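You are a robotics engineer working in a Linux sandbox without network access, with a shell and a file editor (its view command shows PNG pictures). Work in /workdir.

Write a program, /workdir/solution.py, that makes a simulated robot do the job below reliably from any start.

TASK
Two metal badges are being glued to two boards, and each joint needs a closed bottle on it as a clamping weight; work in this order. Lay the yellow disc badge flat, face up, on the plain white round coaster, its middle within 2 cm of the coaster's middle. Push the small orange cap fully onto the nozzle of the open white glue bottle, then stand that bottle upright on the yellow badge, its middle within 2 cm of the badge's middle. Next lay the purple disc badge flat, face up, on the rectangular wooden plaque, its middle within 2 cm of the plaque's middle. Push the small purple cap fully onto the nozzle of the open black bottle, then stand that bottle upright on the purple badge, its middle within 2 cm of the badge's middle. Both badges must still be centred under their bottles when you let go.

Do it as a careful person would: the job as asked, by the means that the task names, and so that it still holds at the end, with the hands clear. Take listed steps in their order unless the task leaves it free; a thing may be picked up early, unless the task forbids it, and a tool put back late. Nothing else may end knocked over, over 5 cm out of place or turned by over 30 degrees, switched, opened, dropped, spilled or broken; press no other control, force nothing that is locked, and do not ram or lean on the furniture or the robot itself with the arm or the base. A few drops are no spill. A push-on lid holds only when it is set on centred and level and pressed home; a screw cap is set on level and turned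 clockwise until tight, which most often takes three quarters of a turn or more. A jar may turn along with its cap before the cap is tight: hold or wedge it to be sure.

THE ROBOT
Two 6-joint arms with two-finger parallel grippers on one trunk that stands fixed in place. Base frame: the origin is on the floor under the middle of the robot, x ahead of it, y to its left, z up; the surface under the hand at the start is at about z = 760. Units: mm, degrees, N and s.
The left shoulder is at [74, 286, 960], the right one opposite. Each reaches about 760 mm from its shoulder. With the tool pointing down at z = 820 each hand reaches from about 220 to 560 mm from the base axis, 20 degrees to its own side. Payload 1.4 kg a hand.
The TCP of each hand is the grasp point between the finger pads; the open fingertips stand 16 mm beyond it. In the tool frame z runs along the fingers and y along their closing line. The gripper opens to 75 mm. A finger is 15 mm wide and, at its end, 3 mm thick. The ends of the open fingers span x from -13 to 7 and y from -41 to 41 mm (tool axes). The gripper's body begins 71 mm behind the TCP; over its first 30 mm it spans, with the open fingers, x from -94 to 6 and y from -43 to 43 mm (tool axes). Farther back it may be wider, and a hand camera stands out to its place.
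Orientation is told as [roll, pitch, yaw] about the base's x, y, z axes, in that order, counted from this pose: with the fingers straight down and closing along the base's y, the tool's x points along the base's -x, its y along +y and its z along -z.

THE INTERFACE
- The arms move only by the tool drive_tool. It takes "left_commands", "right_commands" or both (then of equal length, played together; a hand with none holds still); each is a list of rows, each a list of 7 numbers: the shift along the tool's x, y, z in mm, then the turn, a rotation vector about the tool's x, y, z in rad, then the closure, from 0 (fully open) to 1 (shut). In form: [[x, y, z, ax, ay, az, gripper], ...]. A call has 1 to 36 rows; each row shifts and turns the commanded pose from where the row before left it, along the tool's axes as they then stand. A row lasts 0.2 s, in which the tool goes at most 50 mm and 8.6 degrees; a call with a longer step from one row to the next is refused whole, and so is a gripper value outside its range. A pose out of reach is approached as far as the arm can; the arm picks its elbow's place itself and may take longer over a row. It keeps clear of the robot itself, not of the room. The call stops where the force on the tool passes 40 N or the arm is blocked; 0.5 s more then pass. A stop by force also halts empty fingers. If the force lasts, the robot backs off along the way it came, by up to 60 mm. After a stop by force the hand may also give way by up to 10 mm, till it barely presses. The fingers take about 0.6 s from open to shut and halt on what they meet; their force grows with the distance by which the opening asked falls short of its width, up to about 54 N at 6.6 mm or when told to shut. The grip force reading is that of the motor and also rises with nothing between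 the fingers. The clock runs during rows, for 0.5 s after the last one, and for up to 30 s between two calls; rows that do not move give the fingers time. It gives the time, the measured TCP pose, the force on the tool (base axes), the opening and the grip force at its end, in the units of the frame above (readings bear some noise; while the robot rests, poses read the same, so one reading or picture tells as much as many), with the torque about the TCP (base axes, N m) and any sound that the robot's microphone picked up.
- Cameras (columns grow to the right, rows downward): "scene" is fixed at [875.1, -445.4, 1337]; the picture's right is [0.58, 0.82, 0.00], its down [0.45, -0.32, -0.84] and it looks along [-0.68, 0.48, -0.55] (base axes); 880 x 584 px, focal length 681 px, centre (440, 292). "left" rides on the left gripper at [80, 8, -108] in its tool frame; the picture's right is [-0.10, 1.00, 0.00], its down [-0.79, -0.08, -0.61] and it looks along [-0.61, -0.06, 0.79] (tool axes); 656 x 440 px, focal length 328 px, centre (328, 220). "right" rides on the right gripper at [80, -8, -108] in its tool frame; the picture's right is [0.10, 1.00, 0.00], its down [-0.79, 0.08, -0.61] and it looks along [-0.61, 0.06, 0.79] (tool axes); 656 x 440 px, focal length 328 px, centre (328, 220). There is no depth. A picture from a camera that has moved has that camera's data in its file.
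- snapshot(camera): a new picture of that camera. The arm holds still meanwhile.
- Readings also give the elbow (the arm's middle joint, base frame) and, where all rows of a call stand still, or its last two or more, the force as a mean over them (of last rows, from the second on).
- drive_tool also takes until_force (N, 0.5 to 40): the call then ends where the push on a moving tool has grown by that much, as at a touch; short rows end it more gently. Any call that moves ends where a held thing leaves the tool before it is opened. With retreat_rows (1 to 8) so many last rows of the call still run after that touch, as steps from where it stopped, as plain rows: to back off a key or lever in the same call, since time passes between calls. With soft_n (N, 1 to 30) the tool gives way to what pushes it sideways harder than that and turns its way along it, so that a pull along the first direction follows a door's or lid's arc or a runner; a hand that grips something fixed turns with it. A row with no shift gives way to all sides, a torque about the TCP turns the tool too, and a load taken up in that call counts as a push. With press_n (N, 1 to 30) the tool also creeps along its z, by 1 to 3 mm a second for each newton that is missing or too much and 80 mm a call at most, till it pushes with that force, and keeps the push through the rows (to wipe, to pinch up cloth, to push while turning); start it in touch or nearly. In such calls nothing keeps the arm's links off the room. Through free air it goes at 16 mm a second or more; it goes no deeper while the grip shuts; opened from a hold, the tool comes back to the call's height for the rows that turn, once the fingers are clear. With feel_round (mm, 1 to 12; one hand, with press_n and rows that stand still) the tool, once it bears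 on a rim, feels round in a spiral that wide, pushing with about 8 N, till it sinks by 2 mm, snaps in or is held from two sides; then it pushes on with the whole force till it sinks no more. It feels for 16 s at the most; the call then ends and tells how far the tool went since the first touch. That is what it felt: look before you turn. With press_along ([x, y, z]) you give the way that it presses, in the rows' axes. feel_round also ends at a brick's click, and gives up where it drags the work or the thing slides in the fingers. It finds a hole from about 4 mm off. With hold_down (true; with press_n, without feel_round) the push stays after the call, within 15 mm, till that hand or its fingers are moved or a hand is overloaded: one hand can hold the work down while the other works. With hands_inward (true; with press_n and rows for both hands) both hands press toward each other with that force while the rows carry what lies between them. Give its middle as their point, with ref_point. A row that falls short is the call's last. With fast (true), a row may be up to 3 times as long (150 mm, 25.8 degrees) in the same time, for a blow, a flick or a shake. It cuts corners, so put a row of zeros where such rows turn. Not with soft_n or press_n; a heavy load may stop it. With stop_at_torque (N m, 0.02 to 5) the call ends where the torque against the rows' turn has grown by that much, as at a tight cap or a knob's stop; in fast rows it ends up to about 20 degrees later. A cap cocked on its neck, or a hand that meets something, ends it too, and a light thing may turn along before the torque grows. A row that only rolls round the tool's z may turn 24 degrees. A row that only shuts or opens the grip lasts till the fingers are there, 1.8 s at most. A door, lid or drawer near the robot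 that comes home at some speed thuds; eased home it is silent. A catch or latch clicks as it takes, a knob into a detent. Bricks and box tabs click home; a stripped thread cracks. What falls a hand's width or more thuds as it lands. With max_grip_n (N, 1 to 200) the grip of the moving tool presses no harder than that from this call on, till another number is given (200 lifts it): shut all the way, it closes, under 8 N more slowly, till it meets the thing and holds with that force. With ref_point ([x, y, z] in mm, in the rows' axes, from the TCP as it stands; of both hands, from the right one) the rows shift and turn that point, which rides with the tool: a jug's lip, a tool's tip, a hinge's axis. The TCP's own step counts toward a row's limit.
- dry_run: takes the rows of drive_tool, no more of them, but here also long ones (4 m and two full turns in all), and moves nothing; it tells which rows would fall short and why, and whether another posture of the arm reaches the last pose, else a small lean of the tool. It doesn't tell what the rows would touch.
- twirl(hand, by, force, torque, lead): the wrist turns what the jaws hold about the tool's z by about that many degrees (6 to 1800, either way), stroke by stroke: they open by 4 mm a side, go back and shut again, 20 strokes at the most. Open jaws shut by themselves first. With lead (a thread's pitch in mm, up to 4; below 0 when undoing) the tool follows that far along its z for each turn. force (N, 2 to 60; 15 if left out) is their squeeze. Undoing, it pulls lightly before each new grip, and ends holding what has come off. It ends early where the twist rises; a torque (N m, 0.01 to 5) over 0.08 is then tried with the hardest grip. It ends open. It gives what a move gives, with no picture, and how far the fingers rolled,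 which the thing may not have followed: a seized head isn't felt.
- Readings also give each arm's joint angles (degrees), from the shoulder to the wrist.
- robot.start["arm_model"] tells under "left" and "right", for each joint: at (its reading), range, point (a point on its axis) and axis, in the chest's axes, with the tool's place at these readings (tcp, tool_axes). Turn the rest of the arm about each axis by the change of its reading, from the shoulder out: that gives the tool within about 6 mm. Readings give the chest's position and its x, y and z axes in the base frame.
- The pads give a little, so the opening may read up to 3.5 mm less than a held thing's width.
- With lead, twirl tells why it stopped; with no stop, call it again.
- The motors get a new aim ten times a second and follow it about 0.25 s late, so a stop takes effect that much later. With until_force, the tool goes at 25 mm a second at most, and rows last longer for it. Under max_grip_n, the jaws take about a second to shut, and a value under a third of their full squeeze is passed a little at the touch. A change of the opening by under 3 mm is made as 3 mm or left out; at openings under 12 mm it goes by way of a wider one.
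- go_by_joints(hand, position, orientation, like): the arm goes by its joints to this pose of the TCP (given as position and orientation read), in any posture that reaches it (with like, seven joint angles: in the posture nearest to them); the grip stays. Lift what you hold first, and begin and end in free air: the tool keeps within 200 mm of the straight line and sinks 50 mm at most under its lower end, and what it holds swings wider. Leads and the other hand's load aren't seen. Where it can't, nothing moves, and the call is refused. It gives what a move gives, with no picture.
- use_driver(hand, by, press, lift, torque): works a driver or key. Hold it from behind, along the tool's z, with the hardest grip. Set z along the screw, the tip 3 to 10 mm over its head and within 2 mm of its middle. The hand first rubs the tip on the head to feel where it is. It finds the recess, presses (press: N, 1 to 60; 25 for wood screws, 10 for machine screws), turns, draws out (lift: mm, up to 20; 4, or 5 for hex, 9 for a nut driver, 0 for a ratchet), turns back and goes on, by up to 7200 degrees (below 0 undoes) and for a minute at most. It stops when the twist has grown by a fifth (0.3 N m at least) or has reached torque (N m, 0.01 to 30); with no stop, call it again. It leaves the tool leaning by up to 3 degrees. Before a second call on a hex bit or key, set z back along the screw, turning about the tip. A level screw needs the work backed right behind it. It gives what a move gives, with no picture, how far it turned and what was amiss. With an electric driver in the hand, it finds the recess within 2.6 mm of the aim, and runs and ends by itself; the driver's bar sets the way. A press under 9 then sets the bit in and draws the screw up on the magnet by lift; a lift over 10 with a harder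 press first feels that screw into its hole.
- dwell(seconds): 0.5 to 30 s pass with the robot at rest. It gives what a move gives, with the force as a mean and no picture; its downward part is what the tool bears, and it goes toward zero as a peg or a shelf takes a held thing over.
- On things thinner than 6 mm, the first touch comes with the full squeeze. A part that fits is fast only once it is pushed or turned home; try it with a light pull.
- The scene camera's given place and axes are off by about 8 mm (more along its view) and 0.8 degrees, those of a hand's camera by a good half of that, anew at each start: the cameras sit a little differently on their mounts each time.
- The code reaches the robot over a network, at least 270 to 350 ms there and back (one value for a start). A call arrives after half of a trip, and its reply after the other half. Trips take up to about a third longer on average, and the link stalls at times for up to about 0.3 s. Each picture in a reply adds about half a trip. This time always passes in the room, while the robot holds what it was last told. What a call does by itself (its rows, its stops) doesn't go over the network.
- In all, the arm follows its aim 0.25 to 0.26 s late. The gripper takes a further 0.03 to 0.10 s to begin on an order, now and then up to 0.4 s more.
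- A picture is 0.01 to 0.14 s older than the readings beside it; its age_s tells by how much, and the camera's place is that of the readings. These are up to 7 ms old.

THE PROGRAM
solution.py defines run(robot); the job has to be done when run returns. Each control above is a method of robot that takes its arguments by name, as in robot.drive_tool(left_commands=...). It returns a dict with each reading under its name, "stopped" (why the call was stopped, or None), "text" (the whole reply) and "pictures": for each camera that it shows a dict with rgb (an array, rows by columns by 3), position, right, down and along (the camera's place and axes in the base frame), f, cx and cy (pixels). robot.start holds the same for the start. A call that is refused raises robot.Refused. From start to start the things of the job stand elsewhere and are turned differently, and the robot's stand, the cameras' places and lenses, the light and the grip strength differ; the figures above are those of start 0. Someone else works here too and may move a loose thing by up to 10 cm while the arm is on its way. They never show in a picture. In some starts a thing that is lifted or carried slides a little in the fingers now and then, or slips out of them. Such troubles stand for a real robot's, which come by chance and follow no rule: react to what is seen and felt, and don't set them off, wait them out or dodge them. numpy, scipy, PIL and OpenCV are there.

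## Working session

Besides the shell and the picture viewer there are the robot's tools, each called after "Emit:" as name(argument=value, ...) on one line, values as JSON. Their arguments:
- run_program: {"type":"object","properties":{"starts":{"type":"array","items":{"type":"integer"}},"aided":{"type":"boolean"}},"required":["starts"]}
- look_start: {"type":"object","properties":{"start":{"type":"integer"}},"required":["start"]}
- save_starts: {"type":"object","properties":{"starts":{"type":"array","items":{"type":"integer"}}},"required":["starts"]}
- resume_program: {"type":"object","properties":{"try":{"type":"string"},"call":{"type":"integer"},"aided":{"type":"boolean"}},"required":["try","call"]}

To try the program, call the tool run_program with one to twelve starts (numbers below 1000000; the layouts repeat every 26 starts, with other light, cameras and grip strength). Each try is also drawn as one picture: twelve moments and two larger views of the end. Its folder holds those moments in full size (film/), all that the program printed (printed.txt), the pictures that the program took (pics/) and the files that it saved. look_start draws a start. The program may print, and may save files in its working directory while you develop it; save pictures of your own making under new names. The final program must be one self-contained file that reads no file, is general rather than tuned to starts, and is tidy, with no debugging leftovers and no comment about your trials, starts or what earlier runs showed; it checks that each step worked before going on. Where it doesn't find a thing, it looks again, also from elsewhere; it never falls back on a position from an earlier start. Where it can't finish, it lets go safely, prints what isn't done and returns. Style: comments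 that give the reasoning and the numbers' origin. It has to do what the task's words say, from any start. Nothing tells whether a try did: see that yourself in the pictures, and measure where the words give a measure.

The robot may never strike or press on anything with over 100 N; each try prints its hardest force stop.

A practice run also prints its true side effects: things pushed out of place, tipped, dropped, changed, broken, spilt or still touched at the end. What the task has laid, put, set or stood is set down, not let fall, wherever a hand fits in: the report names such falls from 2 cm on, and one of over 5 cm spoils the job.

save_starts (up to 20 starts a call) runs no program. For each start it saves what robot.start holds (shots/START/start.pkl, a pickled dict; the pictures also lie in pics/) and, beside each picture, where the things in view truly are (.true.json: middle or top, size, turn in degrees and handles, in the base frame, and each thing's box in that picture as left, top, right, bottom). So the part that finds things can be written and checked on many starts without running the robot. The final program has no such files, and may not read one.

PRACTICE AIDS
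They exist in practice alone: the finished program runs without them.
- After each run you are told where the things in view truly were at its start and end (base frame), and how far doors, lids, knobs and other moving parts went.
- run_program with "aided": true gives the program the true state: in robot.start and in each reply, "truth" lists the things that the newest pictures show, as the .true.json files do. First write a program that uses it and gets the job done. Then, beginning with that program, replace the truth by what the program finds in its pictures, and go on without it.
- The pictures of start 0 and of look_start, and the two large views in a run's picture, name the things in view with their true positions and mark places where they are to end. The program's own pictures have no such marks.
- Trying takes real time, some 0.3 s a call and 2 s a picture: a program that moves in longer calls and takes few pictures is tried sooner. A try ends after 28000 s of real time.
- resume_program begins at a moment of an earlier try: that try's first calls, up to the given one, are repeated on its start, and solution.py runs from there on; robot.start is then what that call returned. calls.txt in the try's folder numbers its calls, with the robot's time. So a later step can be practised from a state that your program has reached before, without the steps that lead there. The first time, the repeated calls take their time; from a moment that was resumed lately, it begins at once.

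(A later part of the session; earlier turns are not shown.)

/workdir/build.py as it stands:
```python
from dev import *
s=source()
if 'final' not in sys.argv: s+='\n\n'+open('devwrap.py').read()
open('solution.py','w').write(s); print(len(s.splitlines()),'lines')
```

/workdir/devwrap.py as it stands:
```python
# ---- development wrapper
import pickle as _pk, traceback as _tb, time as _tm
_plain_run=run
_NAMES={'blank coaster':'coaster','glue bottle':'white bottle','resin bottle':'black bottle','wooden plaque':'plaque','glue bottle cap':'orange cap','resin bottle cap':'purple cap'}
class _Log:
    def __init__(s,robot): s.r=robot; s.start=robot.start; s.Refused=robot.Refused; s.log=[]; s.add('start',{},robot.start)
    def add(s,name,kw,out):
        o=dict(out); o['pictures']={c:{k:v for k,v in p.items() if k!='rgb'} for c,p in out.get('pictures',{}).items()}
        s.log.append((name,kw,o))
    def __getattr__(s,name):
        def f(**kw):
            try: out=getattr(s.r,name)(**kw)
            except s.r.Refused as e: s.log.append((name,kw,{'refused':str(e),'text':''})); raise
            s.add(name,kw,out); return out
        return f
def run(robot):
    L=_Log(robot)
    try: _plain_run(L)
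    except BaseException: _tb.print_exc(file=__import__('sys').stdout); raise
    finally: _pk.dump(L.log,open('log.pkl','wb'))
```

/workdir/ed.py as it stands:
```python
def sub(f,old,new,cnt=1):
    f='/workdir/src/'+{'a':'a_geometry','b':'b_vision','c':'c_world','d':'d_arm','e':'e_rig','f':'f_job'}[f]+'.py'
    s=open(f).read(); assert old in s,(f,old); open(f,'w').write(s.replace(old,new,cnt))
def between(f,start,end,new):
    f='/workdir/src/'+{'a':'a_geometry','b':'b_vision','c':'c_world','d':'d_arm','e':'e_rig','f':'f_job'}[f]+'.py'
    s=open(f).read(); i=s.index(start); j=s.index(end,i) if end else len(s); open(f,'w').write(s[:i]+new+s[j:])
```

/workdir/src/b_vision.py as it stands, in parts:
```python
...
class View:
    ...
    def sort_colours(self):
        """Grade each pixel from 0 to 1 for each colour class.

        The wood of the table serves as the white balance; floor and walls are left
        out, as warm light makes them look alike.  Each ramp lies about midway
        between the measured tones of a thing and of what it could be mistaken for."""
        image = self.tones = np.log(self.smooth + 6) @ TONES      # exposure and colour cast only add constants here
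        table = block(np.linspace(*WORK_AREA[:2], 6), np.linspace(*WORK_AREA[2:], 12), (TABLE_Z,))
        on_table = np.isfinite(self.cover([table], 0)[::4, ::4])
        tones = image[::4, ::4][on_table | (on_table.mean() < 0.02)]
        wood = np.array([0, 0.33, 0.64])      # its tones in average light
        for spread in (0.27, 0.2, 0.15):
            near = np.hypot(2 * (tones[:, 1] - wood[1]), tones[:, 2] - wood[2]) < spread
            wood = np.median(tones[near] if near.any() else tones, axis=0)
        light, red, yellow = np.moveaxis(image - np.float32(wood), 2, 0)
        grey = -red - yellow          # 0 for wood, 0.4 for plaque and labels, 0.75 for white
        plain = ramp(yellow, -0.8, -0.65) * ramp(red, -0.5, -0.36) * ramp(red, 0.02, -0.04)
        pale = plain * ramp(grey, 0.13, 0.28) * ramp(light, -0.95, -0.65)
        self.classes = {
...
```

Emit:
run_program(starts=[124,2014,2121,2006,2076,128,129,130,131,132,133,134])

```text
start 124: the program ran to its end; ended at 246 s after 146 calls; force stops 0; side effects: none; picture: runs/031_start124/film.png
truly, at the start (base frame, mm): badge blank middle [360.0, 170.0, 763.0], turned -90.0 degrees; blank coaster middle [450.0, 130.0, 762.0], turned -90.0 degrees; glue bottle middle [450.0, 250.0, 832.0], turned -90.0 degrees; badge blank middle [350.0, -120.0, 763.0], turned -90.0 degrees; wooden plaque middle [450.0, -70.0, 767.0], turned -90.0 degrees; resin bottle middle [450.0, -210.0, 832.0], turned -90.0 degrees; resin bottle cap middle [350.0, 70.0, 773.0], turned -90.0 degrees; glue bottle cap middle [350.0, -10.0, 773.0], turned -90.0 degrees; order card middle [570.0, 360.0, 760.0], turned -86.0 degrees
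truly, at the end (base frame, mm): badge blank middle [451.0, 130.0, 767.0], turned -89.0 degrees; blank coaster middle [450.0, 130.0, 762.0], turned -90.0 degrees; glue bottle middle [452.0, 129.0, 842.0], turned -109.0 degrees; badge blank middle [449.0, -71.0, 777.0], turned -92.0 degrees; wooden plaque middle [450.0, -70.0, 767.0], turned -90.0 degrees; resin bottle middle [450.0, -70.0, 852.0], turned -68.0 degrees; glue bottle cap middle [452.0, 129.0, 905.0], turned -68.0 degrees; mailer lid middle [558.0, 630.0, 913.0], turned to 105.0 degrees (shut 0.0, open 115.0); mailer box middle [450.0, 630.0, 790.0], turned -90.0 degrees; order card middle [570.0, 360.0, 760.0], turned -86.0 degrees; resin bottle cap middle [450.0, -70.0, 916.0], turned -95.0 degrees; eraser middle [620.0, 500.0, 766.0], turned -70.0 degrees
truly, parts that move: flamingo pencil pouch zip slider slides from 0 (shut) to 209 (open) mm: 0 at the start, 0 to 0 on the way, 0 at the end; flamingo pencil pouch flap turns from 0 (shut) to 40 (open) degrees: -0 at the start, -0 to -0 on the way, -0 at the end; mailer lid turns from 0 (shut) to 115 (open) degrees: 105 at the start, 105 to 105 on the way, 105 at the end
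Bringing the yellow badge to the coaster.
Bringing the orange cap to the white bottle.
Bringing the white bottle to the yellow badge.
Bringing the purple badge to the plaque.
Bringing the purple cap to the black bottle.
Bringing the black bottle to the purple badge.
Done: both badges are centred on their boards, each under its closed bottle.

start 2014: the program ran to its end; ended at 268 s after 149 calls; force stops 0; side effects: none; picture: runs/031_start2014/film.png
truly, at the start (base frame, mm): badge blank middle [460.0, 70.0, 763.0], turned -90.0 degrees; blank coaster middle [550.0, 30.0, 762.0], turned -90.0 degrees; glue bottle middle [550.0, 150.0, 832.0], turned -90.0 degrees; badge blank middle [450.0, -220.0, 763.0], turned -90.0 degrees; wooden plaque middle [550.0, -170.0, 767.0], turned -90.0 degrees; resin bottle middle [550.0, -310.0, 832.0], turned -90.0 degrees; glue bottle cap middle [450.0, -110.0, 773.0], turned -90.0 degrees; resin bottle cap middle [450.0, -30.0, 773.0], turned -90.0 degrees; mailer box middle [550.0, 530.0, 790.0], turned -90.0 degrees; mailer lid middle [658.0, 530.0, 913.0], turned to 105.0 degrees (shut 0.0, open 115.0)
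truly, at the end (base frame, mm): badge blank middle [552.0, 30.0, 767.0], turned -89.0 degrees; blank coaster middle [550.0, 30.0, 762.0], turned -90.0 degrees; glue bottle middle [552.0, 29.0, 842.0], turned -102.0 degrees; badge blank middle [549.0, -170.0, 777.0], turned -87.0 degrees; wooden plaque middle [550.0, -170.0, 767.0], turned -90.0 degrees; resin bottle middle [551.0, -170.0, 852.0], turned -74.0 degrees; resin bottle cap middle [551.0, -170.0, 916.0], turned -111.0 degrees; mailer box middle [550.0, 530.0, 790.0], turned -90.0 degrees; mailer lid middle [658.0, 530.0, 913.0], turned to 105.0 degrees (shut 0.0, open 115.0)
truly, parts that move: mailer lid turns from 0 (shut) to 115 (open) degrees: 105 at the start, 105 to 105 on the way, 105 at the end; flamingo pencil pouch zip slider slides from 0 (shut) to 209 (open) mm: 0 at the start, 0 to 0 on the way, 0 at the end; flamingo pencil pouch flap turns from 0 (shut) to 40 (open) degrees: -0 at the start, -0 to -0 on the way, -0 at the end
Bringing the yellow badge to the coaster.
Bringing the orange cap to the white bottle.
Bringing the white bottle to the yellow badge.
Bringing the purple badge to the plaque.
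Bringing the purple cap to the black bottle.
Bringing the black bottle to the purple badge.
Done: both badges are centred on their boards, each under its closed bottle.

start 2121: the program ran to its end; ended at 255 s after 151 calls; force stops 0; side effects: none; picture: runs/031_start2121/film.png
truly, at the start (base frame, mm): badge blank middle [410.0, 170.0, 763.0], turned -90.0 degrees; blank coaster middle [500.0, 130.0, 762.0], turned -90.0 degrees; glue bottle middle [500.0, 250.0, 832.0], turned -90.0 degrees; badge blank middle [400.0, -120.0, 763.0], turned -90.0 degrees; wooden plaque middle [500.0, -70.0, 767.0], turned -90.0 degrees; resin bottle middle [500.0, -210.0, 832.0], turned -90.0 degrees; resin bottle cap middle [400.0, 70.0, 773.0], turned -90.0 degrees; glue bottle cap middle [400.0, -10.0, 773.0], turned -90.0 degrees
truly, at the end (base frame, mm): badge blank middle [502.0, 129.0, 767.0], turned -91.0 degrees; blank coaster middle [500.0, 130.0, 762.0], turned -90.0 degrees; glue bottle middle [502.0, 126.0, 842.0], turned -105.0 degrees; badge blank middle [501.0, -71.0, 777.0], turned -91.0 degrees; wooden plaque middle [500.0, -70.0, 767.0], turned -90.0 degrees; resin bottle middle [503.0, -70.0, 852.0], turned -74.0 degrees; glue bottle cap middle [502.0, 126.0, 905.0], turned -70.0 degrees; mailer box middle [500.0, 630.0, 790.0], turned -90.0 degrees; mailer lid middle [608.0, 630.0, 913.0], turned to 105.0 degrees (shut 0.0, open 115.0); resin bottle cap middle [503.0, -70.0, 916.0], turned -97.0 degrees; order card middle [620.0, 360.0, 760.0], turned -86.0 degrees
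truly, parts that move: flamingo pencil pouch zip slider slides from 0 (shut) to 209 (open) mm: 0 at the start, 0 to 0 on the way, 0 at the end; flamingo pencil pouch flap turns from 0 (shut) to 40 (open) degrees: -0 at the start, -0 to -0 on the way, -0 at the end; mailer lid turns from 0 (shut) to 115 (open) degrees: 105 at the start, 105 to 105 on the way, 105 at the end
Bringing the yellow badge to the coaster.
Bringing the orange cap to the white bottle.
Bringing the white bottle to the yellow badge.
Bringing the purple badge to the plaque.
Bringing the purple cap to the black bottle.
Bringing the black bottle to the purple badge.
Done: both badges are centred on their boards, each under its closed bottle.

start 2006: the program ran to its end; ended at 252 s after 150 calls; force stops 0; side effects: none; picture: runs/031_start2006/film.png
truly, at the start (base frame, mm): badge blank middle [360.0, 170.0, 763.0], turned -90.0 degrees; blank coaster middle [450.0, 130.0, 762.0], turned -90.0 degrees; glue bottle middle [450.0, 250.0, 832.0], turned -90.0 degrees; badge blank middle [350.0, -120.0, 763.0], turned -90.0 degrees; wooden plaque middle [450.0, -70.0, 767.0], turned -90.0 degrees; resin bottle middle [450.0, -210.0, 832.0], turned -90.0 degrees; resin bottle cap middle [350.0, 70.0, 773.0], turned -90.0 degrees; glue bottle cap middle [350.0, -10.0, 773.0], turned -90.0 degrees; order card middle [570.0, 360.0, 760.0], turned -86.0 degrees
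truly, at the end (base frame, mm): badge blank middle [451.0, 129.0, 767.0], turned -90.0 degrees; blank coaster middle [450.0, 130.0, 762.0], turned -90.0 degrees; glue bottle middle [452.0, 129.0, 842.0], turned -106.0 degrees; badge blank middle [452.0, -69.0, 777.0], turned -91.0 degrees; wooden plaque middle [450.0, -70.0, 767.0], turned -90.0 degrees; resin bottle middle [453.0, -68.0, 852.0], turned -72.0 degrees; glue bottle cap middle [453.0, 129.0, 905.0], turned -67.0 degrees; resin bottle cap middle [453.0, -68.0, 916.0], turned -99.0 degrees; order card middle [570.0, 360.0, 760.0], turned -86.0 degrees
truly, parts that move: mailer lid turns from 0 (shut) to 115 (open) degrees: 105 at the start, 105 to 105 on the way, 105 at the end; flamingo pencil pouch zip slider slides from 0 (shut) to 209 (open) mm: 0 at the start, 0 to 0 on the way, 0 at the end; flamingo pencil pouch flap turns from 0 (shut) to 40 (open) degrees: -0 at the start, -0 to -0 on the way, -0 at the end
Bringing the yellow badge to the coaster.
Bringing the orange cap to the white bottle.
Bringing the white bottle to the yellow badge.
Bringing the purple badge to the plaque.
Bringing the purple cap to the black bottle.
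Bringing the black bottle to the purple badge.
Done: both badges are centred on their boards, each under its closed bottle.

start 2076: the program ran to its end; ended at 259 s after 150 calls; force stops 0; side effects: none; picture: runs/031_start2076/film.png
truly, at the start (base frame, mm): badge blank middle [360.0, 270.0, 763.0], turned -90.0 degrees; blank coaster middle [450.0, 230.0, 762.0], turned -90.0 degrees; glue bottle middle [450.0, 350.0, 832.0], turned -90.0 degrees; badge blank middle [350.0, -20.0, 763.0], turned -90.0 degrees; wooden plaque middle [450.0, 30.0, 767.0], turned -90.0 degrees; resin bottle middle [450.0, -110.0, 832.0], turned -90.0 degrees; resin bottle cap middle [350.0, 170.0, 773.0], turned -90.0 degrees; glue bottle cap middle [350.0, 90.0, 773.0], turned -90.0 degrees; flamingo pencil pouch flap middle [640.0, -78.0, 773.0], turned to -0.0 degrees (shut 0.0, open 40.0); gem painting kit middle [717.0, -139.0, 770.0], turned -90.0 degrees; mesh zip pouch flap middle [783.0, -278.0, 765.0], turned to -0.0 degrees (shut 0.0, open 40.0); mesh zip pouch middle [784.0, -276.0, 763.0], turned -90.0 degrees; order card middle [570.0, 460.0, 760.0], turned -86.0 degrees; postal scale middle [610.0, -660.0, 769.0], turned -90.0 degrees; satin pouch middle [761.0, -120.0, 762.0], turned -90.0 degrees; wrapped leopard purse middle [702.0, -12.0, 772.0], turned -90.0 degrees
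truly, at the end (base frame, mm): blank coaster middle [450.0, 230.0, 762.0], turned -90.0 degrees; glue bottle middle [453.0, 231.0, 842.0], turned -108.0 degrees; badge blank middle [448.0, 31.0, 777.0], turned -82.0 degrees; wooden plaque middle [450.0, 30.0, 767.0], turned -90.0 degrees; resin bottle middle [447.0, 32.0, 852.0], turned -78.0 degrees; glue bottle cap middle [453.0, 231.0, 905.0], turned -63.0 degrees; resin bottle cap middle [447.0, 32.0, 916.0], turned -111.0 degrees
truly, parts that move: flamingo pencil pouch flap turns from 0 (shut) to 40 (open) degrees: -0 at the start, -0 to -0 on the way, -0 at the end; mesh zip pouch flap turns from 0 (shut) to 40 (open) degrees: -0 at the start, -0 to -0 on the way, -0 at the end; mailer lid turns from 0 (shut) to 115 (open) degrees: 105 at the start, 105 to 105 on the way, 105 at the end; flamingo pencil pouch zip slider slides from 0 (shut) to 209 (open) mm: 0 at the start, 0 to 0 on the way, 0 at the end
Bringing the yellow badge to the coaster.
Bringing the orange cap to the white bottle.
Bringing the white bottle to the yellow badge.
Bringing the purple badge to the plaque.
Bringing the purple cap to the black bottle.
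Bringing the black bottle to the purple badge.
Done: both badges are centred on their boards, each under its closed bottle.

start 128: the program ran to its end; ended at 231 s after 144 calls; force stops 0; side effects: none; picture: runs/031_start128/film.png
truly, at the start (base frame, mm): badge blank middle [310.0, 120.0, 763.0], turned -90.0 degrees; blank coaster middle [400.0, 80.0, 762.0], turned -90.0 degrees; glue bottle middle [400.0, 200.0, 832.0], turned -90.0 degrees; badge blank middle [300.0, -170.0, 763.0], turned -90.0 degrees; wooden plaque middle [400.0, -120.0, 767.0], turned -90.0 degrees; resin bottle middle [400.0, -260.0, 832.0], turned -90.0 degrees; glue bottle cap middle [300.0, -60.0, 773.0], turned -90.0 degrees; resin bottle cap middle [300.0, 20.0, 773.0], turned -90.0 degrees; flamingo pencil pouch flap middle [590.0, -228.0, 773.0], turned to -0.0 degrees (shut 0.0, open 40.0); toy brick box middle [609.0, -52.0, 775.0], turned -170.0 degrees; order card middle [520.0, 310.0, 760.0], turned -86.0 degrees; square highlighter middle [631.0, -100.0, 767.0], turned 87.0 degrees; flamingo pencil pouch zip slider middle [646.0, -131.0, 785.0], slid to 0.0 (shut 0.0, open 209.0); square highlighter middle [640.0, -112.0, 767.0], turned 88.0 degrees; wrapped leopard purse middle [652.0, -162.0, 772.0], turned -90.0 degrees
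truly, at the end (base frame, mm): badge blank middle [401.0, 80.0, 767.0], turned -87.0 degrees; blank coaster middle [400.0, 80.0, 762.0], turned -90.0 degrees; glue bottle middle [401.0, 79.0, 842.0], turned -107.0 degrees; badge blank middle [401.0, -121.0, 777.0], turned -91.0 degrees; wooden plaque middle [400.0, -120.0, 767.0], turned -90.0 degrees; resin bottle middle [401.0, -120.0, 852.0], turned -70.0 degrees; resin bottle cap middle [401.0, -120.0, 916.0], turned -104.0 degrees; order card middle [520.0, 310.0, 760.0], turned -86.0 degrees; glue bottle cap middle [401.0, 79.0, 905.0], turned -66.0 degrees; flamingo pencil pouch flap middle [590.0, -228.0, 773.0], turned to -0.0 degrees (shut 0.0, open 40.0)
truly, parts that move: flamingo pencil pouch flap turns from 0 (shut) to 40 (open) degrees: -0 at the start, -0 to -0 on the way, -0 at the end; flamingo pencil pouch zip slider slides from 0 (shut) to 209 (open) mm: 0 at the start, 0 to 0 on the way, 0 at the end; mailer lid turns from 0 (shut) to 115 (open) degrees: 105 at the start, 105 to 105 on the way, 105 at the end
Bringing the yellow badge to the coaster.
Bringing the orange cap to the white bottle.
Bringing the white bottle to the yellow badge.
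Bringing the purple badge to the plaque.
Bringing the purple cap to the black bottle.
Bringing the black bottle to the purple badge.
Done: both badges are centred on their boards, each under its closed bottle.

start 129: the program ran to its end; ended at 259 s after 150 calls; force stops 0; side effects: none; picture: runs/031_start129/film.png
truly, at the start (base frame, mm): badge blank middle [360.0, 270.0, 763.0], turned -90.0 degrees; blank coaster middle [450.0, 230.0, 762.0], turned -90.0 degrees; glue bottle middle [450.0, 350.0, 832.0], turned -90.0 degrees; badge blank middle [350.0, -20.0, 763.0], turned -90.0 degrees; wooden plaque middle [450.0, 30.0, 767.0], turned -90.0 degrees; resin bottle middle [450.0, -110.0, 832.0], turned -90.0 degrees; resin bottle cap middle [350.0, 170.0, 773.0], turned -90.0 degrees; glue bottle cap middle [350.0, 90.0, 773.0], turned -90.0 degrees; flamingo pencil pouch flap middle [640.0, -78.0, 773.0], turned to -0.0 degrees (shut 0.0, open 40.0); gem painting kit middle [717.0, -139.0, 770.0], turned -90.0 degrees; mesh zip pouch flap middle [783.0, -278.0, 765.0], turned to -0.0 degrees (shut 0.0, open 40.0); mesh zip pouch middle [784.0, -276.0, 763.0], turned -90.0 degrees; order card middle [570.0, 460.0, 760.0], turned -86.0 degrees; mesh zip pouch zip slider middle [803.0, -375.0, 768.0], slid to 0.0 (shut 0.0, open 181.0); satin pouch middle [761.0, -120.0, 762.0], turned -90.0 degrees; postal scale middle [610.0, -660.0, 769.0], turned -90.0 degrees
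truly, at the end (base frame, mm): blank coaster middle [450.0, 230.0, 762.0], turned -90.0 degrees; glue bottle middle [450.0, 230.0, 842.0], turned -108.0 degrees; badge blank middle [452.0, 29.0, 777.0], turned -82.0 degrees; wooden plaque middle [450.0, 30.0, 767.0], turned -90.0 degrees; resin bottle middle [452.0, 30.0, 852.0], turned -78.0 degrees; glue bottle cap middle [450.0, 230.0, 905.0], turned -64.0 degrees; order card middle [570.0, 460.0, 760.0], turned -86.0 degrees; resin bottle cap middle [452.0, 31.0, 916.0], turned -110.0 degrees
truly, parts that move: flamingo pencil pouch flap turns from 0 (shut) to 40 (open) degrees: -0 at the start, -0 to -0 on the way, -0 at the end; mesh zip pouch flap turns from 0 (shut) to 40 (open) degrees: -0 at the start, -0 to -0 on the way, -0 at the end; mesh zip pouch zip slider slides from 0 (shut) to 181 (open) mm: 0 at the start, 0 to 0 on the way, 0 at the end; flamingo pencil pouch zip slider slides from 0 (shut) to 209 (open) mm: 0 at the start, 0 to 0 on the way, 0 at the end; mailer lid turns from 0 (shut) to 115 (open) degrees: 105 at the start, 105 to 105 on the way, 105 at the end
Bringing the yellow badge to the coaster.
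Bringing the orange cap to the white bottle.
Bringing the white bottle to the yellow badge.
Bringing the purple badge to the plaque.
Bringing the purple cap to the black bottle.
Bringing the black bottle to the purple badge.
Done: both badges are centred on their boards, each under its closed bottle.

start 130: the program ran to its end; ended at 258 s after 146 calls; force stops 0; side effects: none; picture: runs/031_start130/film.png
truly, at the start (base frame, mm): badge blank middle [360.0, 70.0, 763.0], turned -90.0 degrees; blank coaster middle [450.0, 30.0, 762.0], turned -90.0 degrees; glue bottle middle [450.0, 150.0, 832.0], turned -90.0 degrees; badge blank middle [350.0, -220.0, 763.0], turned -90.0 degrees; wooden plaque middle [450.0, -170.0, 767.0], turned -90.0 degrees; resin bottle middle [450.0, -310.0, 832.0], turned -90.0 degrees; glue bottle cap middle [350.0, -110.0, 773.0], turned -90.0 degrees; resin bottle cap middle [350.0, -30.0, 773.0], turned -90.0 degrees; flamingo pencil pouch flap middle [640.0, -278.0, 773.0], turned to -0.0 degrees (shut 0.0, open 40.0); toy brick box middle [659.0, -102.0, 775.0], turned -170.0 degrees; square highlighter middle [681.0, -150.0, 767.0], turned 87.0 degrees; order card middle [570.0, 260.0, 760.0], turned -86.0 degrees; flamingo pencil pouch zip slider middle [696.0, -181.0, 785.0], slid to 0.0 (shut 0.0, open 209.0); square highlighter middle [690.0, -162.0, 767.0], turned 88.0 degrees
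truly, at the end (base frame, mm): badge blank middle [451.0, 30.0, 767.0], turned -86.0 degrees; blank coaster middle [450.0, 30.0, 762.0], turned -90.0 degrees; glue bottle middle [454.0, 27.0, 842.0], turned -104.0 degrees; badge blank middle [449.0, -169.0, 777.0], turned -87.0 degrees; wooden plaque middle [450.0, -170.0, 767.0], turned -90.0 degrees; resin bottle middle [450.0, -171.0, 852.0], turned -70.0 degrees; resin bottle cap middle [450.0, -171.0, 916.0], turned -114.0 degrees; order card middle [570.0, 260.0, 760.0], turned -86.0 degrees; glue bottle cap middle [454.0, 27.0, 905.0], turned -69.0 degrees; flamingo pencil pouch flap middle [640.0, -278.0, 773.0], turned to -0.0 degrees (shut 0.0, open 40.0)
truly, parts that move: flamingo pencil pouch flap turns from 0 (shut) to 40 (open) degrees: -0 at the start, -0 to -0 on the way, -0 at the end; flamingo pencil pouch zip slider slides from 0 (shut) to 209 (open) mm: 0 at the start, 0 to 0 on the way, 0 at the end; mailer lid turns from 0 (shut) to 115 (open) degrees: 105 at the start, 105 to 105 on the way, 105 at the end
Bringing the yellow badge to the coaster.
Bringing the orange cap to the white bottle.
Bringing the white bottle to the yellow badge.
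Bringing the purple badge to the plaque.
Bringing the purple cap to the black bottle.
Bringing the black bottle to the purple badge.
Done: both badges are centred on their boards, each under its closed bottle.

start 131: the program ran to its end; ended at 260 s after 151 calls; force stops 0; side effects: none; picture: runs/031_start131/film.png
truly, at the start (base frame, mm): badge blank middle [460.0, 170.0, 763.0], turned -90.0 degrees; blank coaster middle [550.0, 130.0, 762.0], turned -90.0 degrees; glue bottle middle [550.0, 250.0, 832.0], turned -90.0 degrees; badge blank middle [450.0, -120.0, 763.0], turned -90.0 degrees; wooden plaque middle [550.0, -70.0, 767.0], turned -90.0 degrees; resin bottle middle [550.0, -210.0, 832.0], turned -90.0 degrees; glue bottle cap middle [450.0, -10.0, 773.0], turned -90.0 degrees; resin bottle cap middle [450.0, 70.0, 773.0], turned -90.0 degrees; mailer box middle [550.0, 630.0, 790.0], turned -90.0 degrees; mailer lid middle [658.0, 630.0, 913.0], turned to 105.0 degrees (shut 0.0, open 115.0)
truly, at the end (base frame, mm): badge blank middle [552.0, 129.0, 767.0], turned -79.0 degrees; blank coaster middle [550.0, 130.0, 762.0], turned -90.0 degrees; glue bottle middle [551.0, 128.0, 842.0], turned -103.0 degrees; wooden plaque middle [550.0, -70.0, 767.0], turned -90.0 degrees; resin bottle middle [551.0, -68.0, 852.0], turned -75.0 degrees; glue bottle cap middle [551.0, 128.0, 905.0], turned -70.0 degrees; mailer box middle [550.0, 630.0, 790.0], turned -90.0 degrees; resin bottle cap middle [551.0, -68.0, 916.0], turned -107.0 degrees; mailer lid middle [658.0, 630.0, 913.0], turned to 105.0 degrees (shut 0.0, open 115.0)
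truly, parts that move: mailer lid turns from 0 (shut) to 115 (open) degrees: 105 at the start, 105 to 105 on the way, 105 at the end; flamingo pencil pouch zip slider slides from 0 (shut) to 209 (open) mm: 0 at the start, 0 to 0 on the way, 0 at the end; flamingo pencil pouch flap turns from 0 (shut) to 40 (open) degrees: -0 at the start, -0 to -0 on the way, -0 at the end
Bringing the yellow badge to the coaster.
Bringing the orange cap to the white bottle.
Bringing the white bottle to the yellow badge.
Bringing the purple badge to the plaque.
Bringing the purple cap to the black bottle.
Bringing the black bottle to the purple badge.
Done: both badges are centred on their boards, each under its closed bottle.

start 132: the program ran to its end; ended at 255 s after 155 calls; force stops 0; side effects: none; picture: runs/031_start132/film.png
truly, at the start (base frame, mm): badge blank middle [410.0, 170.0, 763.0], turned -90.0 degrees; blank coaster middle [500.0, 130.0, 762.0], turned -90.0 degrees; glue bottle middle [500.0, 250.0, 832.0], turned -90.0 degrees; badge blank middle [400.0, -120.0, 763.0], turned -90.0 degrees; wooden plaque middle [500.0, -70.0, 767.0], turned -90.0 degrees; resin bottle middle [500.0, -210.0, 832.0], turned -90.0 degrees; glue bottle cap middle [400.0, -10.0, 773.0], turned -90.0 degrees; resin bottle cap middle [400.0, 70.0, 773.0], turned -90.0 degrees
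truly, at the end (base frame, mm): badge blank middle [503.0, 128.0, 767.0], turned -102.0 degrees; blank coaster middle [500.0, 130.0, 762.0], turned -90.0 degrees; glue bottle middle [505.0, 128.0, 842.0], turned -104.0 degrees; badge blank middle [500.0, -70.0, 777.0], turned -90.0 degrees; wooden plaque middle [500.0, -70.0, 767.0], turned -90.0 degrees; resin bottle middle [500.0, -69.0, 852.0], turned -74.0 degrees; glue bottle cap middle [505.0, 128.0, 905.0], turned -69.0 degrees; resin bottle cap middle [500.0, -68.0, 916.0], turned -98.0 degrees; order card middle [620.0, 360.0, 760.0], turned -86.0 degrees
truly, parts that move: flamingo pencil pouch zip slider slides from 0 (shut) to 209 (open) mm: 0 at the start, 0 to 0 on the way, 0 at the end; flamingo pencil pouch flap turns from 0 (shut) to 40 (open) degrees: -0 at the start, -0 to -0 on the way, -0 at the end; mailer lid turns from 0 (shut) to 115 (open) degrees: 105 at the start, 105 to 105 on the way, 105 at the end
Bringing the yellow badge to the coaster.
Setback: the yellow badge has been moved.
Bringing the yellow badge to the coaster.
Bringing the orange cap to the white bottle.
Bringing the white bottle to the yellow badge.
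Bringing the purple badge to the plaque.
Bringing the purple cap to the black bottle.
Bringing the black bottle to the purple badge.
Done: both badges are centred on their boards, each under its closed bottle.

start 133: the program ran to its end; ended at 251 s after 149 calls; force stops 0; side effects: none; picture: runs/031_start133/film.png
truly, at the start (base frame, mm): badge blank middle [360.0, 220.0, 763.0], turned -90.0 degrees; blank coaster middle [450.0, 180.0, 762.0], turned -90.0 degrees; glue bottle middle [450.0, 300.0, 832.0], turned -90.0 degrees; badge blank middle [350.0, -70.0, 763.0], turned -90.0 degrees; wooden plaque middle [450.0, -20.0, 767.0], turned -90.0 degrees; resin bottle middle [450.0, -160.0, 832.0], turned -90.0 degrees; glue bottle cap middle [350.0, 40.0, 773.0], turned -90.0 degrees; resin bottle cap middle [350.0, 120.0, 773.0], turned -90.0 degrees; order card middle [570.0, 410.0, 760.0], turned -86.0 degrees; flamingo pencil pouch flap middle [640.0, -128.0, 773.0], turned to -0.0 degrees (shut 0.0, open 40.0)
truly, at the end (base frame, mm): badge blank middle [450.0, 179.0, 767.0], turned -80.0 degrees; blank coaster middle [450.0, 180.0, 762.0], turned -90.0 degrees; glue bottle middle [451.0, 179.0, 842.0], turned -108.0 degrees; wooden plaque middle [450.0, -20.0, 767.0], turned -90.0 degrees; resin bottle middle [453.0, -20.0, 852.0], turned -74.0 degrees; glue bottle cap middle [451.0, 179.0, 905.0], turned -65.0 degrees; order card middle [570.0, 410.0, 760.0], turned -86.0 degrees; mailer lid middle [558.0, 680.0, 913.0], turned to 105.0 degrees (shut 0.0, open 115.0); mailer box middle [450.0, 680.0, 790.0], turned -90.0 degrees; resin bottle cap middle [453.0, -20.0, 916.0], turned -97.0 degrees; eraser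 middle [620.0, 550.0, 766.0], turned -70.0 degrees
truly, parts that move: flamingo pencil pouch flap turns from 0 (shut) to 40 (open) degrees: -0 at the start, -0 to -0 on the way, -0 at the end; flamingo pencil pouch zip slider slides from 0 (shut) to 209 (open) mm: 0 at the start, 0 to 0 on the way, 0 at the end; mailer lid turns from 0 (shut) to 115 (open) degrees: 105 at the start, 105 to 105 on the way, 105 at the end
Bringing the yellow badge to the coaster.
Bringing the orange cap to the white bottle.
Bringing the white bottle to the yellow badge.
Bringing the purple badge to the plaque.
Bringing the purple cap to the black bottle.
Bringing the black bottle to the purple badge.
Done: both badges are centred on their boards, each under its closed bottle.

start 134: the program ran to its end; ended at 264 s after 158 calls; force stops 0; side effects: none; picture: runs/031_start134/film.png
truly, at the start (base frame, mm): badge blank middle [360.0, 170.0, 763.0], turned -90.0 degrees; blank coaster middle [450.0, 130.0, 762.0], turned -90.0 degrees; glue bottle middle [450.0, 250.0, 832.0], turned -90.0 degrees; badge blank middle [350.0, -120.0, 763.0], turned -90.0 degrees; wooden plaque middle [450.0, -70.0, 767.0], turned -90.0 degrees; resin bottle middle [450.0, -210.0, 832.0], turned -90.0 degrees; glue bottle cap middle [350.0, -10.0, 773.0], turned -90.0 degrees; resin bottle cap middle [350.0, 70.0, 773.0], turned -90.0 degrees; order card middle [570.0, 360.0, 760.0], turned -86.0 degrees
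truly, at the end (base frame, mm): badge blank middle [452.0, 130.0, 767.0], turned -90.0 degrees; blank coaster middle [450.0, 130.0, 762.0], turned -90.0 degrees; glue bottle middle [453.0, 129.0, 842.0], turned -106.0 degrees; badge blank middle [451.0, -70.0, 777.0], turned -97.0 degrees; wooden plaque middle [450.0, -70.0, 767.0], turned -90.0 degrees; resin bottle middle [453.0, -69.0, 852.0], turned -72.0 degrees; glue bottle cap middle [454.0, 129.0, 905.0], turned -66.0 degrees; mailer lid middle [558.0, 630.0, 913.0], turned to 105.0 degrees (shut 0.0, open 115.0); mailer box middle [450.0, 630.0, 790.0], turned -90.0 degrees; resin bottle cap middle [453.0, -69.0, 916.0], turned -99.0 degrees; order card middle [570.0, 360.0, 760.0], turned -86.0 degrees; eraser middle [620.0, 500.0, 766.0], turned -70.0 degrees
truly, parts that move: flamingo pencil pouch zip slider slides from 0 (shut) to 209 (open) mm: 0 at the start, 0 to 0 on the way, 0 at the end; flamingo pencil pouch flap turns from 0 (shut) to 40 (open) degrees: -0 at the start, -0 to -0 on the way, -0 at the end; mailer lid turns from 0 (shut) to 115 (open) degrees: 105 at the start, 105 to 105 on the way, 105 at the end
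Bringing the yellow badge to the coaster.
Bringing the orange cap to the white bottle.
Bringing the white bottle to the yellow badge.
Bringing the purple badge to the plaque.
Setback: the purple badge has been moved.
Bringing the purple badge to the plaque.
Bringing the purple cap to the black bottle.
Bringing the black bottle to the purple badge.
Done: both badges are centred on their boards, each under its closed bottle.
```

```bash
cd /workdir; (python3 replay.py 22:122 > /tmp/r122.txt 2>&1 &); python3 replay.py 22:120 > /tmp/r120.txt 2>&1; sleep 8; n=$(grep -n "Bringing the black bottle" /tmp/r120.txt | head -1 | cut -d: -f1); tail -n +$n /tmp/r120.txt | sed 's/<genexpr>\///g; s/ NOFIT//' | cut -c1-150 | sed -n '6,24p'; echo; n=$(grep -n "Bringing the black bottle" /tmp/r122.txt | head -1 | cut -d: -f1); tail -n +$n /tmp/r122.txt | sed 's/<genexpr>\///g; s/ NOFIT//' | cut -c1-150 | sed -n '8,26p'
```

```text
123 LOOK right take/glance err [-5.5 -1.4 -2.8 -1.3  2.1 -0.5] bbe[ 495.2 -159.8] pbe[496.1 -21.3](0.77) pe[495.  -20.7] 
124 r t198 n1 take/relax tcp [ 486.5 -161.9  847.1] went [-0.3  0.9  1.1] F [-1.2 -0.1  0.4] w 75.1
125 r t201 n3 take/shut tcp [ 486.6 -161.8  847.2] went [0.1 0.1 0.1] F [-0.1  0.   0.1] w 47.5
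126 r t203 n6 take/move tcp [ 484.6 -162.5  865.3] miss [-2.  -0.7 -3.9] [-0.2  0.6  0.1] F [-3.4 -1.3 -6.4] w 47.5
127 LOOK right take err [-6.  -1.7 -3.8 -1.5  2.1 -0.5] pbe[496.1 -21.3] pe[495.1 -20.8] 
128 LOOK scene  err [-11.   -2.5   0.8   0.5   0.2  -0.2] wbe[498.3 177.2] pbe[496.2 -21.2] cr[496.6 178.8] pe[494.8 -21.1] 
129 r t207 n9 set_down/travel/move tcp [ 491.5 -154.3  900.8] miss [-13.8 -79.4  10. ] [ -0.   -1.  -13.5] F [8.2 1.9 1.9] w 31.9 stopped in row 4 (ri
Setback: the black bottle has slipped out of the fingers.
130 r t208 n1 recover/open tcp [ 490.1 -156.4  898.5] went [-1.4 -2.1 -2.3] F [ 0.2 -0.  -0.6] w 74.5
131 r t210 n5 recover/move tcp [ 489.  -157.1  940.5] miss [-1.1 -0.7  2. ] [ 0.2 -0.3 -0.1] F [-0.3 -0.6 -2.7] w 74.5
132 LOOK right recover err [-6.5 -2.  -3.4 -1.4  1.9 -0.6] pbe[496.3 -21.1] pe[495.1 -21. ]  UNKNOWN ['black bottle']
133 LOOK scene recover err [-10.7  -2.6   0.6   0.5   0.2  -0.2] wbe[498.3 177.4] bbe[ 490.4 -161.2] pbe[496.4 -21.1] cr[496.7 178.9] pe[495. -21.] 
Bringing the black bottle to the purple badge.
134 r t214 n7 take/travel/move tcp [ 420.7 -185.1  873.6] miss [-0.1 -1.5  1.9] [ 0.2 -0.1 -0.5] F [-0.2  0.2  2.4] w 74.5
135 LOOK right take/see/glance err [-5.9 -1.8 -2.7 -1.2  1.8 -0.4] wbe[498.6 177. ] bbe[ 490.6 -161. ] pbe[496.1 -21.4] cr[496.6 178.7] pe[495.2 -20.7
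136 r t217 n5 take/move tcp [ 482.6 -166.1  844.8] miss [-0.3 -2.6 -1.9] [ 0.   0.2 -0.5] F [-3.7 -0.2 -0.2] w 74.5
137 LOOK right take/glance err [-5.8 -1.3 -3.  -1.3  2.1 -0.6] bbe[ 490.9 -160. ] pbe[495.9 -21.7] pe[495.  -20.8] 
138 r t220 n7 take/settle/move tcp [ 481.7 -163.   846. ] miss [-1.5 -0.5 -0.6] [ 0.1  0.3 -0.6] F [ 0.1 -1.4  2.8] w 74.5
139 r t221 n2 take/relax tcp [ 482.  -164.7  846.6] went [ 0.3 -1.7  0.6] F [ 3.6  0.6 -1.3] w 74.5

127 r t204 n3 take/shut tcp [ 441.  -211.   846.3] went [0.7 0.1 0.5] F [-1.6 -0.2 -0.2] w 47.5
128 r t206 n6 take/move tcp [ 443.4 -211.   870.7] miss [ 2.4 -0.   2.4] [ 0.1 -0.8  0. ] F [ 0.3 -0.2 -2.4] w 46.8
129 LOOK right take err [-1.1 -1.3 -0.1 -1.3 -0.1  1.3] pbe[450.1 -72.6] pe[449.4 -71.5] 
Setback: the black bottle has slid in the fingers.
130 r t209 n4 recover/move tcp [ 441.9 -211.3  883.9] miss [-1.5 -0.1 -1.2] [0.  0.1 0. ] F [-0.7  0.8 -3.6] w 46.8
131 LOOK right recover err [-1.2 -1.6 -0.2 -1.3 -0.1  1.3] pbe[450.2 -72.4] pe[449.4 -71.5] 
132 LOOK scene recover err [  3.2 -14.1   4.   -0.3   0.1   0.4] wbe[452.8 126.3] pbe[450.  -72.4] cr[451.2 127.8] pe[448.9 -71.6] 
133 r t212 n3 put_aside/set_down/travel/move tcp [ 444.2 -211.1  890.8] miss [-2.3  0.1 -4. ] [-0.3  0.5 -0.1] F [-0.9  0.7 -3.9] w 46.8
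134 LOOK right put_aside/set_down err [-2.5 -1.1 -0.5 -1.4 -0.   1.3] pbe[450.  -72.5] pe[449.  -71.7] 
135 r t215 n4 put_aside/set_down/lower/move tcp [ 444.3 -211.1  887.5] miss [-2.2  0.1 -0.2] [ 0.2  0.4 -0.1] F [0.1 0.  0.4] w 46.8
136 r t217 n2 put_aside/set_down/lower/move tcp [ 444.  -211.2  879.5] miss [-2.5  0.1 -2.3] [-0.4  0.6  0.1] F [-2.3 -1.4 -0.5] w 46.8
137 r t218 n2 put_aside/set_down/lower/move tcp [ 445.2 -211.   875.2] miss [-1.4  0.2 -1.5] [0.1 0.8 0.2] F [-0.9  0.1 -0.8] w 46.8
138 r t219 n2 put_aside/set_down/lower/move tcp [ 446.  -210.   873.5] miss [-0.5  1.2  1.7] [-0.   0.3  0. ] F [ 1.5 -0.1 -0.5] w 46.8
139 r t220 n2 put_aside/set_down/lower/move tcp [ 446.5 -211.6  869.4] miss [-0.1 -0.3  1.6] [ 0.   0.1 -0.1] F [-1.9 -0.1  1.4] w 46.8
140 r t222 n1 put_aside/set_down/lower/move tcp [ 446.4 -210.3  869.4] miss [-0.1  0.9  3.6] [0.  0.1 0. ] F [-0.3 -0.1  1.9] w 46.8
141 r t223 n1 put_aside/set_down/relax tcp [ 446.4 -210.5  869.6] went [ 0.  -0.2  0.2] F [-2.9 -0.3 -1.1] w 46.8
142 r t224 n1 put_aside/set_down/open tcp [ 446.4 -210.3  869.6] went [0.  0.2 0. ] F [-2.6 -0.7 -0.7] w 75.0
143 r t226 n6 put_aside/set_down/move tcp [ 385.2 -224.9  896.2] miss [ 2.2 -0.   1.6] [ 0.2 -0.3  0. ] F [ 3.9  0.7 -0.6] w 75.0
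144 LOOK right put_aside/set_down err [-1.  -1.3  0.4 -1.2 -0.2  1.2] bbe[ 451.2 -209.3] pbe[449.9 -72.5] cr[451.2 127.8] pe[449.1 -71.5] 
```

```bash
cd /workdir; cat > /tmp/p5.py <<'EOF'
import sys; sys.path.insert(0,'/workdir')
from ed import *
sub('b','''        tones = image[::4, ::4][on_table | (on_table.mean() < 0.02)]
''','''        tones = image[::4, ::4][on_table | (on_table.mean() < 0.02)]      # with next to no table in sight, all
''')
EOF
python3 /tmp/p5.py; python3 build.py; cp -r src src_v5
```

```text
1793 lines
```

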